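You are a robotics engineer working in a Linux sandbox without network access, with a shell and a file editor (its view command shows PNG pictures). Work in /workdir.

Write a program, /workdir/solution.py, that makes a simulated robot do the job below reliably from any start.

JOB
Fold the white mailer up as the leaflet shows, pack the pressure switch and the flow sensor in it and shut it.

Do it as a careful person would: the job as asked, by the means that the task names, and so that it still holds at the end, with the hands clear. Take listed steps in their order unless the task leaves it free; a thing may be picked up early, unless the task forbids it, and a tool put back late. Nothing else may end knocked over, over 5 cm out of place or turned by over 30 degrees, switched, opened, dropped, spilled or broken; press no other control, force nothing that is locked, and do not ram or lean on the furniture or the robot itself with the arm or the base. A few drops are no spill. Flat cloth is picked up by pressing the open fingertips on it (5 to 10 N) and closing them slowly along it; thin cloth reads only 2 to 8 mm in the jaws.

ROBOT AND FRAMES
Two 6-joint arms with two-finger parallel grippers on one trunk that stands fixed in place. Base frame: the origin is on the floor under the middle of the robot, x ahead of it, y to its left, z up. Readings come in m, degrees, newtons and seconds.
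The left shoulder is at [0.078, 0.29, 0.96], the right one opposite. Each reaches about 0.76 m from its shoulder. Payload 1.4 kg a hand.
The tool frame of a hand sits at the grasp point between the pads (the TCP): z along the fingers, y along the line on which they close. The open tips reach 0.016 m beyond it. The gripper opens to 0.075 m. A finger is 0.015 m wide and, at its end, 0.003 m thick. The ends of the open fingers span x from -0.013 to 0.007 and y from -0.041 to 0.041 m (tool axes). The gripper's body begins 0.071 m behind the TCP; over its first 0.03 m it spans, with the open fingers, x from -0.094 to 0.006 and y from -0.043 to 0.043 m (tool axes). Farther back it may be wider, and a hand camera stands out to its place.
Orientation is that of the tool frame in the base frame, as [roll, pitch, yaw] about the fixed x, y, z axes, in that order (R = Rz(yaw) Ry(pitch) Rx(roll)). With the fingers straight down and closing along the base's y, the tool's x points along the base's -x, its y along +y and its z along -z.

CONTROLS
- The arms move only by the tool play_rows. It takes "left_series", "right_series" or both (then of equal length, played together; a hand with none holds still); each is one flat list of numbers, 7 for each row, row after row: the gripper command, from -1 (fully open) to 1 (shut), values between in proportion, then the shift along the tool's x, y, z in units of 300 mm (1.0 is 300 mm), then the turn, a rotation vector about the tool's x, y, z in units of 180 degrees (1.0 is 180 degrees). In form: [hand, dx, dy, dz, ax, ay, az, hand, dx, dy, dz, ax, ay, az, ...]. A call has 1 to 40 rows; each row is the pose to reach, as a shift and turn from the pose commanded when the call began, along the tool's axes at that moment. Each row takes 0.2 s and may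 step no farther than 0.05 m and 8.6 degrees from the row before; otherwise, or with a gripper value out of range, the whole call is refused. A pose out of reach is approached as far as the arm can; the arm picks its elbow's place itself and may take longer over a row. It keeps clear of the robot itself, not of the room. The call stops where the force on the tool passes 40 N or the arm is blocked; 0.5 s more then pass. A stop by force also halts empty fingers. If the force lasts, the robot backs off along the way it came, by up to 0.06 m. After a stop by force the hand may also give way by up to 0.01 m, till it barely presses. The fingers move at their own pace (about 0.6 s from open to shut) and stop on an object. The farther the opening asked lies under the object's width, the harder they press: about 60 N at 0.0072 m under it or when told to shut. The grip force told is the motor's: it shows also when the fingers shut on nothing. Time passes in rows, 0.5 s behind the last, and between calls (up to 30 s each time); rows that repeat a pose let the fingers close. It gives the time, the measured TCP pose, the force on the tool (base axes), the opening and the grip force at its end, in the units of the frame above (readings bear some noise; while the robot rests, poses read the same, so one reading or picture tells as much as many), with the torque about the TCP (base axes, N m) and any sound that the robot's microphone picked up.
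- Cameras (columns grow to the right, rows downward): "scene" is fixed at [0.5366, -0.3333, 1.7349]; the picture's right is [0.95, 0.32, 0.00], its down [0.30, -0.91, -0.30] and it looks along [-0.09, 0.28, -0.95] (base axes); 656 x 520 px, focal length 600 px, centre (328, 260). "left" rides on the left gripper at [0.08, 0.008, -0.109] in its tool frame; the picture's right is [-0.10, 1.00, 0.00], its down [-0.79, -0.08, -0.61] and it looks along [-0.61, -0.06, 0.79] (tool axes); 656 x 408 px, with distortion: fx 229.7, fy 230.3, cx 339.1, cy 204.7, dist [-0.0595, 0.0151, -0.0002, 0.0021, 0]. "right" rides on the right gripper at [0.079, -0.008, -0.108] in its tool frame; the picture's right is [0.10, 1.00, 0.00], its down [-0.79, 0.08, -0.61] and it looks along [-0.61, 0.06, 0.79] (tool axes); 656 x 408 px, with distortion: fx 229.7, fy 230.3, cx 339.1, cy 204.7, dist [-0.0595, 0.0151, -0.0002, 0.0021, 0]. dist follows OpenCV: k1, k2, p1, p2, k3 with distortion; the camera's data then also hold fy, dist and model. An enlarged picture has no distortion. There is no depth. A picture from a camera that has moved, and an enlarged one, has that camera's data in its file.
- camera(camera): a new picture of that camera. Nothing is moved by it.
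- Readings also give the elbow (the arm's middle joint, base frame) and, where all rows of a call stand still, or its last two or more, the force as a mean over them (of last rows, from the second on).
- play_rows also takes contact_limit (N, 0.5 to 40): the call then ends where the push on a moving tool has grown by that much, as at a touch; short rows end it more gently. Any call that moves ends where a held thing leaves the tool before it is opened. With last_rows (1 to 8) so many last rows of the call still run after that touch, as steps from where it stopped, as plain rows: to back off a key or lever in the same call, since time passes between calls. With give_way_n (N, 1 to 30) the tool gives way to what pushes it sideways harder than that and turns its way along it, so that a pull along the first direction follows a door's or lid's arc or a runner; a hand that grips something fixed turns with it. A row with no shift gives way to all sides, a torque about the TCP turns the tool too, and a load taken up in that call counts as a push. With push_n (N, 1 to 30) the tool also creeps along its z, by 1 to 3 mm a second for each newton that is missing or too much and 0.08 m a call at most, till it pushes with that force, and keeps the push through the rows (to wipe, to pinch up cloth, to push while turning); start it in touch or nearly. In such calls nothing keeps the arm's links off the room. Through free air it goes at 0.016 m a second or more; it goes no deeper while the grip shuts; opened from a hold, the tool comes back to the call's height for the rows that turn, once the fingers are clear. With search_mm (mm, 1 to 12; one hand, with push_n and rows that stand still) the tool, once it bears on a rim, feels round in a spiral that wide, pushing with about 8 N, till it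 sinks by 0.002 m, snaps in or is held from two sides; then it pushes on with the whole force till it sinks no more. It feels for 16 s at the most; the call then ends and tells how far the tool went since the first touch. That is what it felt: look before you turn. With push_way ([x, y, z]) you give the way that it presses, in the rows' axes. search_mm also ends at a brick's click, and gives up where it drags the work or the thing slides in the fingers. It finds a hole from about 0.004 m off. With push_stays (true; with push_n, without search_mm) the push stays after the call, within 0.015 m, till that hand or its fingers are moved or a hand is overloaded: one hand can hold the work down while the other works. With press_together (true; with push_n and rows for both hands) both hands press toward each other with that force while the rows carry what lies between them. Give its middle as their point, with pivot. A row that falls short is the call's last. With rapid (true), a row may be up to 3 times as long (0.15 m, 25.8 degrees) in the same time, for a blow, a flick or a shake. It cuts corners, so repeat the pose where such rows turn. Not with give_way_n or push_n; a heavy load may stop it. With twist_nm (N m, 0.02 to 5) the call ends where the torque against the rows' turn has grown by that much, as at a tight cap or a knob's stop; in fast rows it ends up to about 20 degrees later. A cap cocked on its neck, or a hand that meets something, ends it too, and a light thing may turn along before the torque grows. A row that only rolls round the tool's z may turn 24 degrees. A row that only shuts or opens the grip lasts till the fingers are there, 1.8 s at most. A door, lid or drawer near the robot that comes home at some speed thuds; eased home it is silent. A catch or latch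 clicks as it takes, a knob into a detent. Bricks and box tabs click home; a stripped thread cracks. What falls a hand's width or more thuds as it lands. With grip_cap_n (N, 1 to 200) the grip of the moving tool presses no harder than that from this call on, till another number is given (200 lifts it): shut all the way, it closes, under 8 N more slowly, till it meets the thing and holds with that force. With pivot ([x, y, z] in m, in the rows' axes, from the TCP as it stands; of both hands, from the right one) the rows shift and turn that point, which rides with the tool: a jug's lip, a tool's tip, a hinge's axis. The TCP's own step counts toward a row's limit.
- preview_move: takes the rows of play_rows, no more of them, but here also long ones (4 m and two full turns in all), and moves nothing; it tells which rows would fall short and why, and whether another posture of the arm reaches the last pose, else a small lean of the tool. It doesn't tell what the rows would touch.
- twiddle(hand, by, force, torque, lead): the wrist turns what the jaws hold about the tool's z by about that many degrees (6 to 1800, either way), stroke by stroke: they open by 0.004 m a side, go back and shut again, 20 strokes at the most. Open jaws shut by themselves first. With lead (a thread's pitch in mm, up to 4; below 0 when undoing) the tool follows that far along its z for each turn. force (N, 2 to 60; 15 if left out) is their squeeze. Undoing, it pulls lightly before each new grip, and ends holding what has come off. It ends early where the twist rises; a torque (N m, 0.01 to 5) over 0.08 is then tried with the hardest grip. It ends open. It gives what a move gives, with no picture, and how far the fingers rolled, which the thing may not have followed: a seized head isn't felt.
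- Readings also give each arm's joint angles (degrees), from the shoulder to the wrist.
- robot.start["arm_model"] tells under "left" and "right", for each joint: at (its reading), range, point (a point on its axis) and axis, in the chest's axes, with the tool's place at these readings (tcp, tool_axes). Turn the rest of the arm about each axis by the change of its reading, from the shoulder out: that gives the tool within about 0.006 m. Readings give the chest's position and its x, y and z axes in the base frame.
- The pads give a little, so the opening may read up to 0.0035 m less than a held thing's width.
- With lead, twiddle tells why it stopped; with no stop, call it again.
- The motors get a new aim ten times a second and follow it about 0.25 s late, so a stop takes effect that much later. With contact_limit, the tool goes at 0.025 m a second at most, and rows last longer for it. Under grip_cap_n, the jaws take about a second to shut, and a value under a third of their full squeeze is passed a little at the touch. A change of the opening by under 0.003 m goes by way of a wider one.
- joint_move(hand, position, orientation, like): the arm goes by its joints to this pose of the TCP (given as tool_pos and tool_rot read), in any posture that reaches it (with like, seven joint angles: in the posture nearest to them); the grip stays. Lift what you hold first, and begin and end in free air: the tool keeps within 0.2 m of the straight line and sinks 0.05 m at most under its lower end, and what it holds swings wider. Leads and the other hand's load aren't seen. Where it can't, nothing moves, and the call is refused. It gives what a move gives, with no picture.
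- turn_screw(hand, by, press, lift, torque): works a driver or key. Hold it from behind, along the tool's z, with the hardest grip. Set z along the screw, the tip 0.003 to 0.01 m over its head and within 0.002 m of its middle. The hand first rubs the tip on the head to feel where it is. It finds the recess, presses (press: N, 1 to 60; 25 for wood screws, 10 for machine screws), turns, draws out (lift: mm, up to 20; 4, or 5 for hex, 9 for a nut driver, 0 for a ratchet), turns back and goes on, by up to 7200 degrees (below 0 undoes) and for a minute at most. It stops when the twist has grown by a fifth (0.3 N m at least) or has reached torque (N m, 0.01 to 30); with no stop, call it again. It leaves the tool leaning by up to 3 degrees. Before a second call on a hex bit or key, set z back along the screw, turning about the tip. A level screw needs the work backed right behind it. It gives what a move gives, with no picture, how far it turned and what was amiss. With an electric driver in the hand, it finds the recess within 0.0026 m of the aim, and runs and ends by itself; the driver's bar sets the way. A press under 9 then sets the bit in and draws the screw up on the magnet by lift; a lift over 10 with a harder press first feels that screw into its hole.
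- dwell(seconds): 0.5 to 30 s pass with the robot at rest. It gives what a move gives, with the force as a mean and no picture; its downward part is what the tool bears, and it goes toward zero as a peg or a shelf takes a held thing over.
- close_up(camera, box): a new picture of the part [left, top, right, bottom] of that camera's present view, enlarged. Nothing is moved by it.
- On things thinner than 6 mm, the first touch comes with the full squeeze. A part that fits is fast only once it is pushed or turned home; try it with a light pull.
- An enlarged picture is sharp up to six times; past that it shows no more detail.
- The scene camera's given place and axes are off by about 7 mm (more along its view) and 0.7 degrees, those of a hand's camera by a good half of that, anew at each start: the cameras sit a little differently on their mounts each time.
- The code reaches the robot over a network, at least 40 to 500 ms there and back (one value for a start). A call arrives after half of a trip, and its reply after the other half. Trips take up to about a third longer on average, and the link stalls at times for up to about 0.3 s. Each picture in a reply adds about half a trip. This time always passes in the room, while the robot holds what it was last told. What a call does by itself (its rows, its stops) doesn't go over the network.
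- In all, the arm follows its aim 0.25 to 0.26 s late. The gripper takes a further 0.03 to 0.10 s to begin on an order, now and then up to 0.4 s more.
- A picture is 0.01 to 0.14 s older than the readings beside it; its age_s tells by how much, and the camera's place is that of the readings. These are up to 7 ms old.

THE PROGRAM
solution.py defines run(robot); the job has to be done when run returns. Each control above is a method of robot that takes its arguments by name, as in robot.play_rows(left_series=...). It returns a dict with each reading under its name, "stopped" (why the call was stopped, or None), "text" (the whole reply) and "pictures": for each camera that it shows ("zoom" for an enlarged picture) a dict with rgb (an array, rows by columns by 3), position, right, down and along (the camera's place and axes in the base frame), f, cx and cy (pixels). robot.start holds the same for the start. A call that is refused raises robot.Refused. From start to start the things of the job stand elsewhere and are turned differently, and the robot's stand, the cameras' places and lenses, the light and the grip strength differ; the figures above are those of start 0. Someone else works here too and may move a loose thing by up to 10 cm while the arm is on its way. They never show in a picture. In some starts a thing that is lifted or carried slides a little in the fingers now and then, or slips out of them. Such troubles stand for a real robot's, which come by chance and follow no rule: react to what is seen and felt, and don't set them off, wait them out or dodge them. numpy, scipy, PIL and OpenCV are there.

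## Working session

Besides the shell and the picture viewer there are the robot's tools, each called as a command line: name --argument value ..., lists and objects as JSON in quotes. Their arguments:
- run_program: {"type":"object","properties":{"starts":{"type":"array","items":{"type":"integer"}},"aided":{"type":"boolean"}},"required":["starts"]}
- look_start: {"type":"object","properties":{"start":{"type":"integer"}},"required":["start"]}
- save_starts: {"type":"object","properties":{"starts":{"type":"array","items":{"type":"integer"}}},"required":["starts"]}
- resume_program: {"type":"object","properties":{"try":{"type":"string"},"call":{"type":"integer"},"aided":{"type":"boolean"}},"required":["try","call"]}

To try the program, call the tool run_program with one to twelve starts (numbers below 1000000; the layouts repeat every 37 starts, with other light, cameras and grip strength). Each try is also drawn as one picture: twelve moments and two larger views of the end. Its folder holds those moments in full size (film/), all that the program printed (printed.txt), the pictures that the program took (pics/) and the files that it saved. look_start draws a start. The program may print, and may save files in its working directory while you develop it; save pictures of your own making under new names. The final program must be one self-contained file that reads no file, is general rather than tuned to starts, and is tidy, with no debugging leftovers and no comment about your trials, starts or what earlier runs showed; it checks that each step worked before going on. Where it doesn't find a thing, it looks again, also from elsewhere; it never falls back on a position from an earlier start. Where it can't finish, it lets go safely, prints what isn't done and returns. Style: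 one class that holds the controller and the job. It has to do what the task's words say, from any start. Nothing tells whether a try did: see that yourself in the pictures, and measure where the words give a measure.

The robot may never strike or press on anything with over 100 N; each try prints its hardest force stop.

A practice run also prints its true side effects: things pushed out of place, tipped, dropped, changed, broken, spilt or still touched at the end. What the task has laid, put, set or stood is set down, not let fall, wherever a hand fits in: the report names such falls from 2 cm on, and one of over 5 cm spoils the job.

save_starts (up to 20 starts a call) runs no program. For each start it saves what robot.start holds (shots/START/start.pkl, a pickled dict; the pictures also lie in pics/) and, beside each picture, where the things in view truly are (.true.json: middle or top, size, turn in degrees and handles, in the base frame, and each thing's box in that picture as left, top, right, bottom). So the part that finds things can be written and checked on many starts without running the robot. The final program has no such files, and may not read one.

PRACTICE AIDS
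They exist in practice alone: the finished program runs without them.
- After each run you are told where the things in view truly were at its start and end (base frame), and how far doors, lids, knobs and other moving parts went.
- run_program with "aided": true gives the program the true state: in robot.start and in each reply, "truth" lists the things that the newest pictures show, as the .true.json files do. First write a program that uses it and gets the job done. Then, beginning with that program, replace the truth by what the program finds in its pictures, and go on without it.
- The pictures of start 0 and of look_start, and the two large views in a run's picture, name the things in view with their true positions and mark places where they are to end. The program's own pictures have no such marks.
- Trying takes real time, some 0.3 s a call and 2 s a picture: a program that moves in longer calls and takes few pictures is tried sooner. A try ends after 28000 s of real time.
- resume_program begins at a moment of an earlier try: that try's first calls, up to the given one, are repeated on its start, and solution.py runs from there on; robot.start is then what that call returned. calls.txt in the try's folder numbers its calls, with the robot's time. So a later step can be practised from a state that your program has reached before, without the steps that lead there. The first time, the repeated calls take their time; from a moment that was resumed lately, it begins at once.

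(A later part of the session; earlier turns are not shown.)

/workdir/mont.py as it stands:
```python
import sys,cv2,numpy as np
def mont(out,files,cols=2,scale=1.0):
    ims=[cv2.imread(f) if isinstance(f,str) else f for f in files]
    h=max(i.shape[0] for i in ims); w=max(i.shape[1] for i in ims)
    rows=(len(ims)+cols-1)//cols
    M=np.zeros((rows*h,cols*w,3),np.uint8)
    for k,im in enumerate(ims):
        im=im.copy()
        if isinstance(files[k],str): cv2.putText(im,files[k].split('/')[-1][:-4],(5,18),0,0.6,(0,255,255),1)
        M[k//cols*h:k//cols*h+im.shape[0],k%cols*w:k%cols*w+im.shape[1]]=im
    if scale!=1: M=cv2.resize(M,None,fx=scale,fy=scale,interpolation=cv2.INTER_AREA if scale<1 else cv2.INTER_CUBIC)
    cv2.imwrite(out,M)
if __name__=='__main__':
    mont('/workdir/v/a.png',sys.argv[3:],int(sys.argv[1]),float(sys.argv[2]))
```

View /workdir/v/b.png

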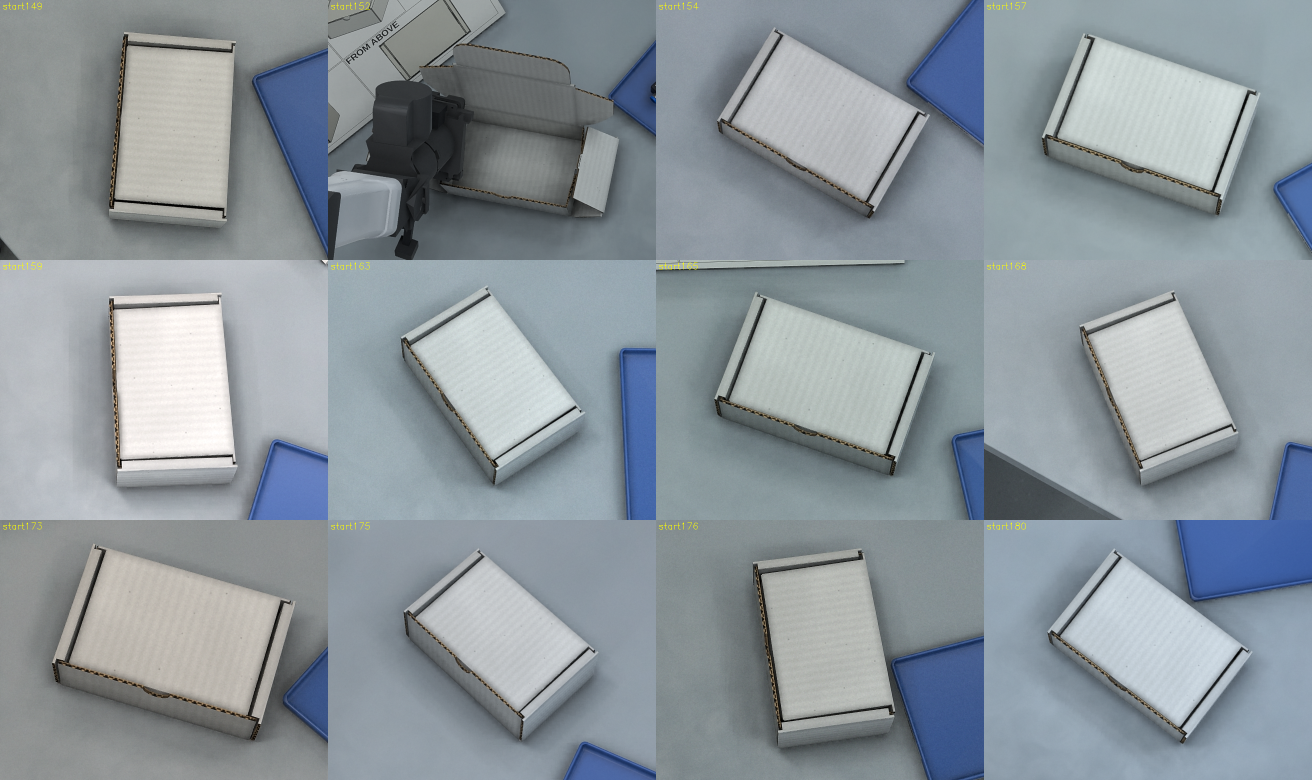

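View /workdir/runs/139_start152/film.png

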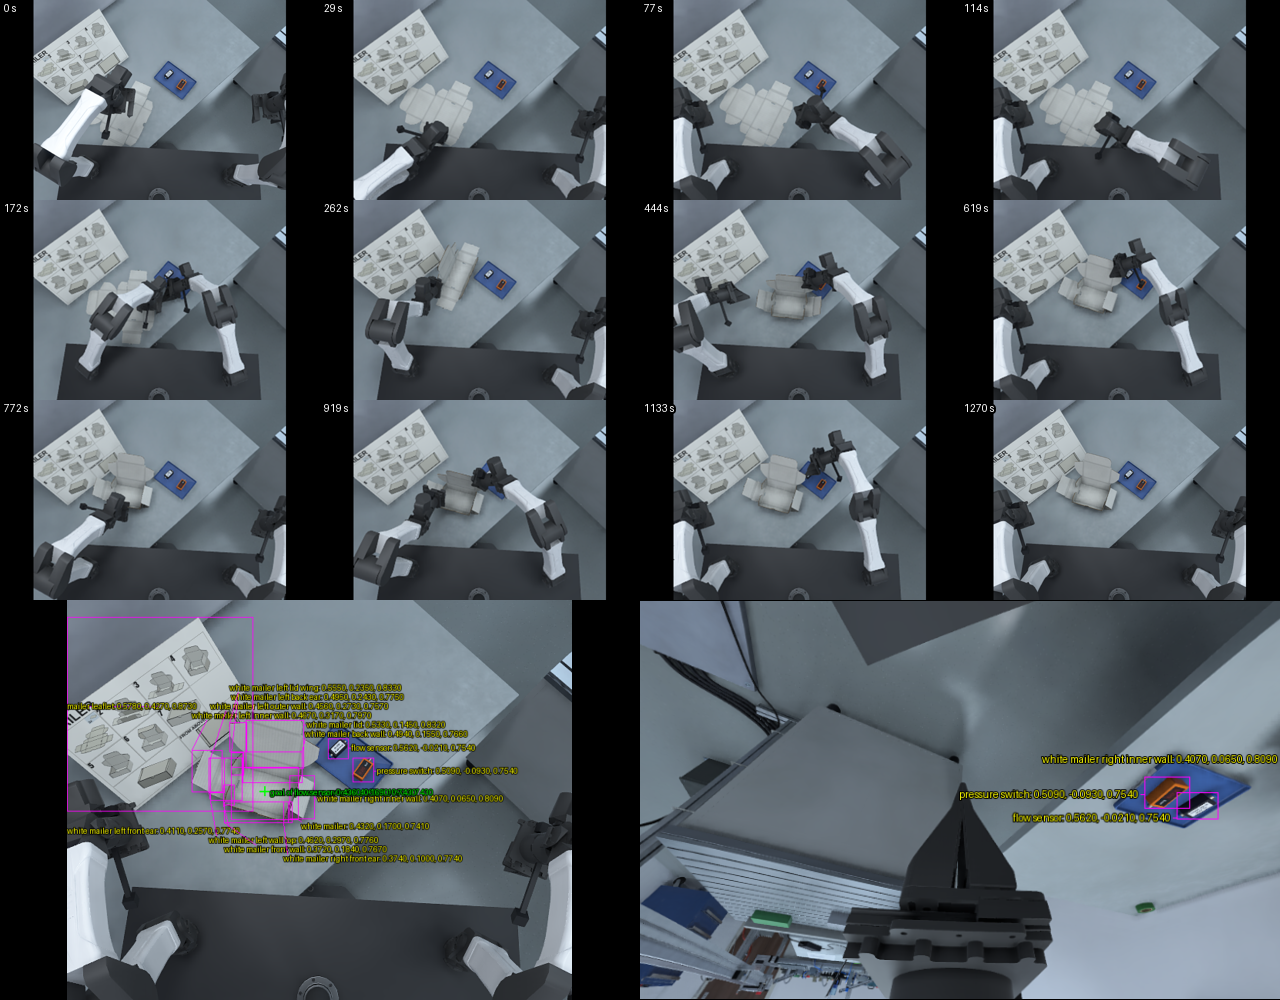

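```bash
cd /workdir; python3 mont.py 4 0.5 $(for d in runs/139_*; do n=3; [ $d = runs/139_start168 ] && n=6; [ $d = runs/139_start152 ] && continue; f=$(ls $d/pics/*zoom.png | tail -$((n+1)) | head -1); cp $f /tmp/${d##*_}.png; echo /tmp/${d##*_}.png; done); cp v/a.png v/b.png; P=runs/139_start152/pics; python3 mont.py 4 0.5 $(for n in 250_zoom 256_zoom 260_right 261_zoom 284_zoom 329_right 330_zoom 361_zoom 401_right 402_zoom 442_right 560_right; do echo $P/$n.png; done); cp v/a.png v/c.png; awk '$1>=212 && $1<=305' runs/139_start152/calls.txt | awk '{printf "%s:%s:%s ", $1,$2,substr($4,1,2)}'; echo; sed -n '/^def rolling/,/^def off_side/p' src/d_acts.py
```

```text
212:507.1:pl 213:509.8:pl 214:509.9:ca 215:510.2:cl 216:512.6:pl 217:517.0:pl 218:518.9:dw 219:519.0:ca 220:519.3:cl 221:528.1:pl 222:531.4:pl 223:532.5:pl 224:533.6:pl 225:534.7:pl 226:537.0:pl 227:537.8:jo 228:538.7:jo 229:541.4:pl 230:544.1:pl 231:547.9:pl 232:550.0:pl 233:552.3:pl 234:554.2:dw 235:554.4:ca 236:556.8:pl 237:560.3:pl 238:562.2:dw 239:562.4:ca 240:566.0:pl 241:566.2:cl 242:573.2:pl 243:575.1:dw 244:575.3:ca 245:575.6:cl 246:579.4:pl 247:587.8:pl 248:591.3:pl 249:593.2:dw 250:593.4:ca 251:593.7:cl 252:597.5:pl 253:600.0:pl 254:619.1:pl 255:622.2:pl 256:625.7:pl 257:628.4:pl 258:630.2:dw 259:630.4:ca 260:630.7:cl 261:635.7:pl 262:635.9:ca 263:636.2:cl 264:640.9:pl 265:642.0:pl 266:644.5:pl 267:647.6:pl 268:649.5:dw 269:649.7:ca 270:650.0:cl 271:655.7:pl 272:657.2:pl 273:658.5:pl 274:661.2:pl 275:661.3:ca 276:661.6:cl 277:688.7:pl 278:691.8:pl 279:692.9:pl 280:696.2:pl 281:698.1:dw 282:698.3:ca 283:698.6:cl 284:708.3:pl 285:709.1:jo 286:710.0:pl 287:713.4:pl 288:714.5:pl 289:715.5:pl 290:716.6:pl 291:721.1:pl 292:722.3:pl 293:723.4:pl 294:724.5:pl 295:729.2:pl 296:730.3:pl 297:731.4:pl 298:732.5:pl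 299:734.8:pl 300:736.9:pl 301:739.6:pl 302:742.5:pl 303:746.5:pl 304:748.4:pl 305:750.5:pl 
def rolling(side, shape):
    """Stands a side panel upright, by its outer wall if it has been rolled before.

    One finger then rolls the inner wall over the ears while the other one stays outside the outer wall, clear of its upper edge.
    """
    def jaws(angle):
        u, height = 80 - 33 * sin(angle) + 4.85 * cos(angle), 56.6 + 33 * cos(angle) + 4.85 * sin(angle)
        lean = np.interp(angle, (0, 45, 90, 135, 170), (55, 50, 30, 10, 0))
        opening = (np.interp(angle, (10, 45, 90, 120, 170), (106, 93, 88.5, 88, 85.5)) - u) / cos(lean)
        return wall_jaws(side, u, height, lean, opening, min(angle / 12, 2.5) * np.array([-max(cos(angle), 0), -sin(angle)]))

    if shape["top", side] + shape["inner", side] < 40:
        act = [wall_jaws(side, 180, 48, 55)] + raising_side(side)[1:] + [jaws(angle) for angle in (10, 10, 10, 20, 30)]
    else:
        act = ([wall_jaws(side, 160, 22, 55)] + raising_side(side, (25, 35, 45, 55, 65, 75, 83), 0.48)
               + [wall_jaws(side, u, height, 55, 30) for u, height in ((88, 50), (88, 50), (92, 60), (84, 68))] + [wall_jaws(side, 72, 80, 53, 45)])
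    return [wall_jaws(side, 200, 90, 55)] + act + [jaws(angle) for angle in range(45, 151, 15)]


def clamping(side):
    """The jaws close on the double wall while they rise, so that the tab gets over the floor."""
    return [wall_jaws(side, *numbers) for numbers in ((66, 29, 2, 20), (71, 33, 4, 10), (80, 37, 6), (80, 37, 6), (80, 34, 0))]


def squaring_front(side, angle):
    """The jaws turn the front wall from that angle till its ears stand on the floor."""
    return [led(slant_front_hold(side, {"front": a}), press=8) for a in (*np.linspace(angle, 95, 6), 95)] + [{"front": 92, ("front ear", side): 88}]


def easing_walls(ear_pinch):
    """Front and back wall lean a little inward when their ears stand on the floor; both hands set them upright."""
    pinch = led(ear_pinch, refold("back", {"back": 92.7}, back=88))
    front = led(slant_front_hold(-pinch.side, {"front": 88}), press=8)
    return [(pinch, front)] * 3 + [{"front": 88, "back": 88}]


def locking(side, press):
    """The jaws press down on the double wall; once they slip, they drag its tab into the slot."""
    return [wall_jaws(side, 80, 33, 0, 0, (0, -press))] * 2


def off_side(side):
```

View /workdir/v/b.png

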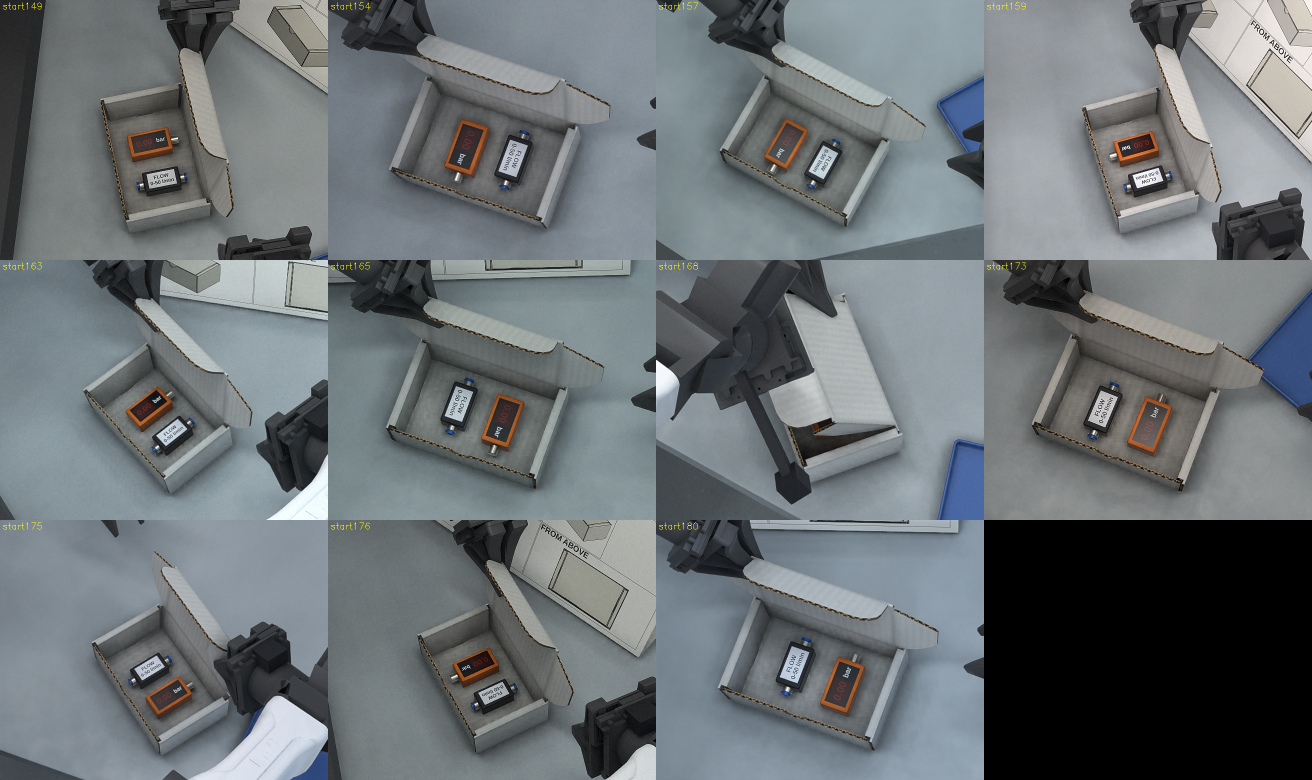

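View /workdir/v/c.png

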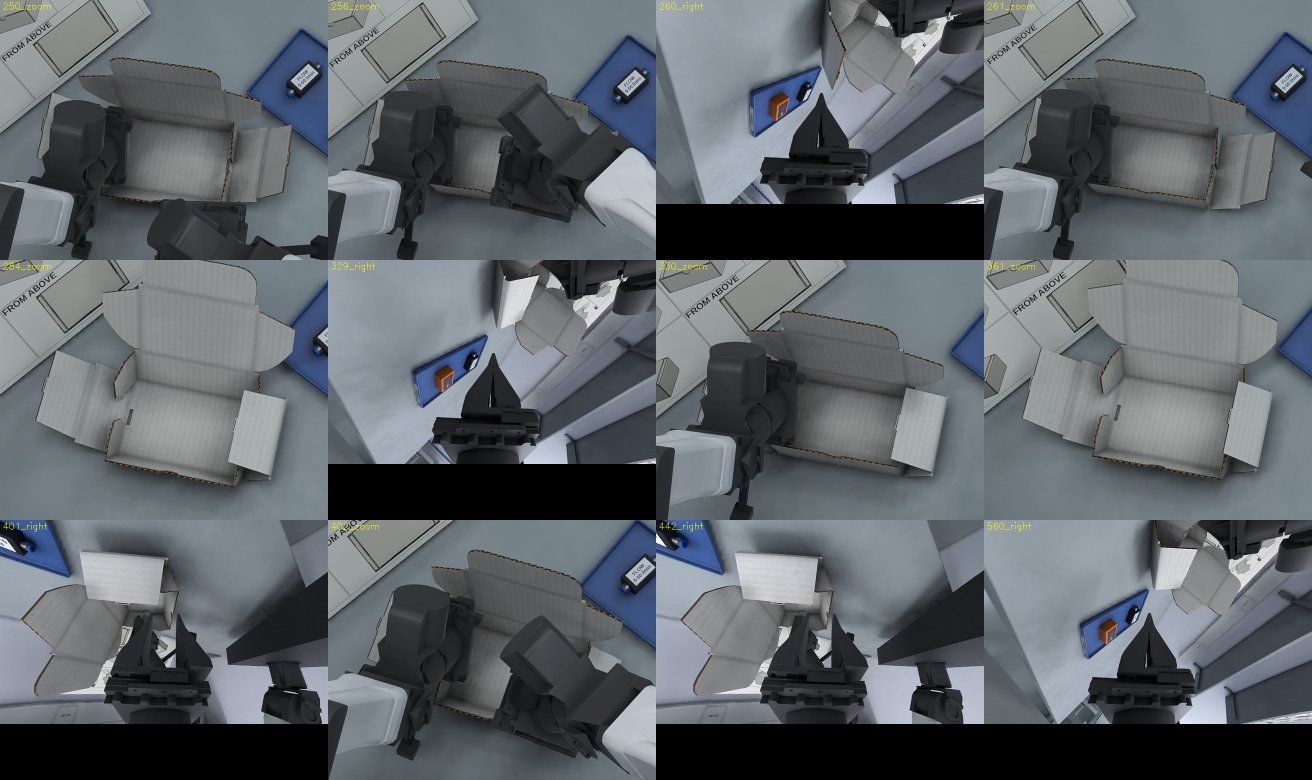

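```bash
cd /workdir; python3 mont.py 4 0.5 $(ls runs/139_start168/pics/*zoom.png | tail -8); cp v/a.png v/b.png; cmp solution.py runs/139_start168/solution.py && echo "same as tried"; wc -l solution.py; grep -n "^import\|^from\|^class\|print(\|open(\|truth\|pickle\|TODO" solution.py
```

```text
same as tried
2215 solution.py
6:import contextlib
7:import itertools
8:import re
9:from collections import namedtuple
10:from functools import partial
12:import cv2
13:import numpy as np
14:from scipy.ndimage import gaussian_filter1d
15:from scipy.optimize import least_squares
16:from scipy.spatial import ConvexHull, cKDTree
17:from scipy.spatial.transform import Rotation
1206:class Snag(Exception):
1227:class MailerPacker:
2204:                    print(f"Trying to {words}: {snag}.")
2209:                print("Not done: " + "; ".join(step[0] for step in steps[number:]) + ".")
2211:        print("The mailer is folded, packed and shut.")
```

View /workdir/v/b.png

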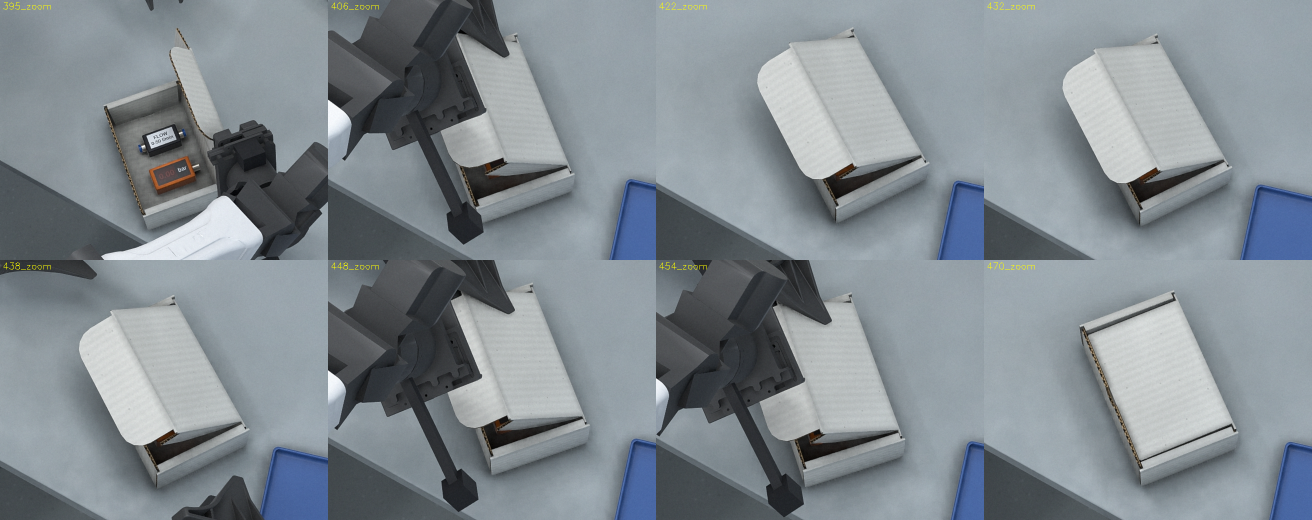

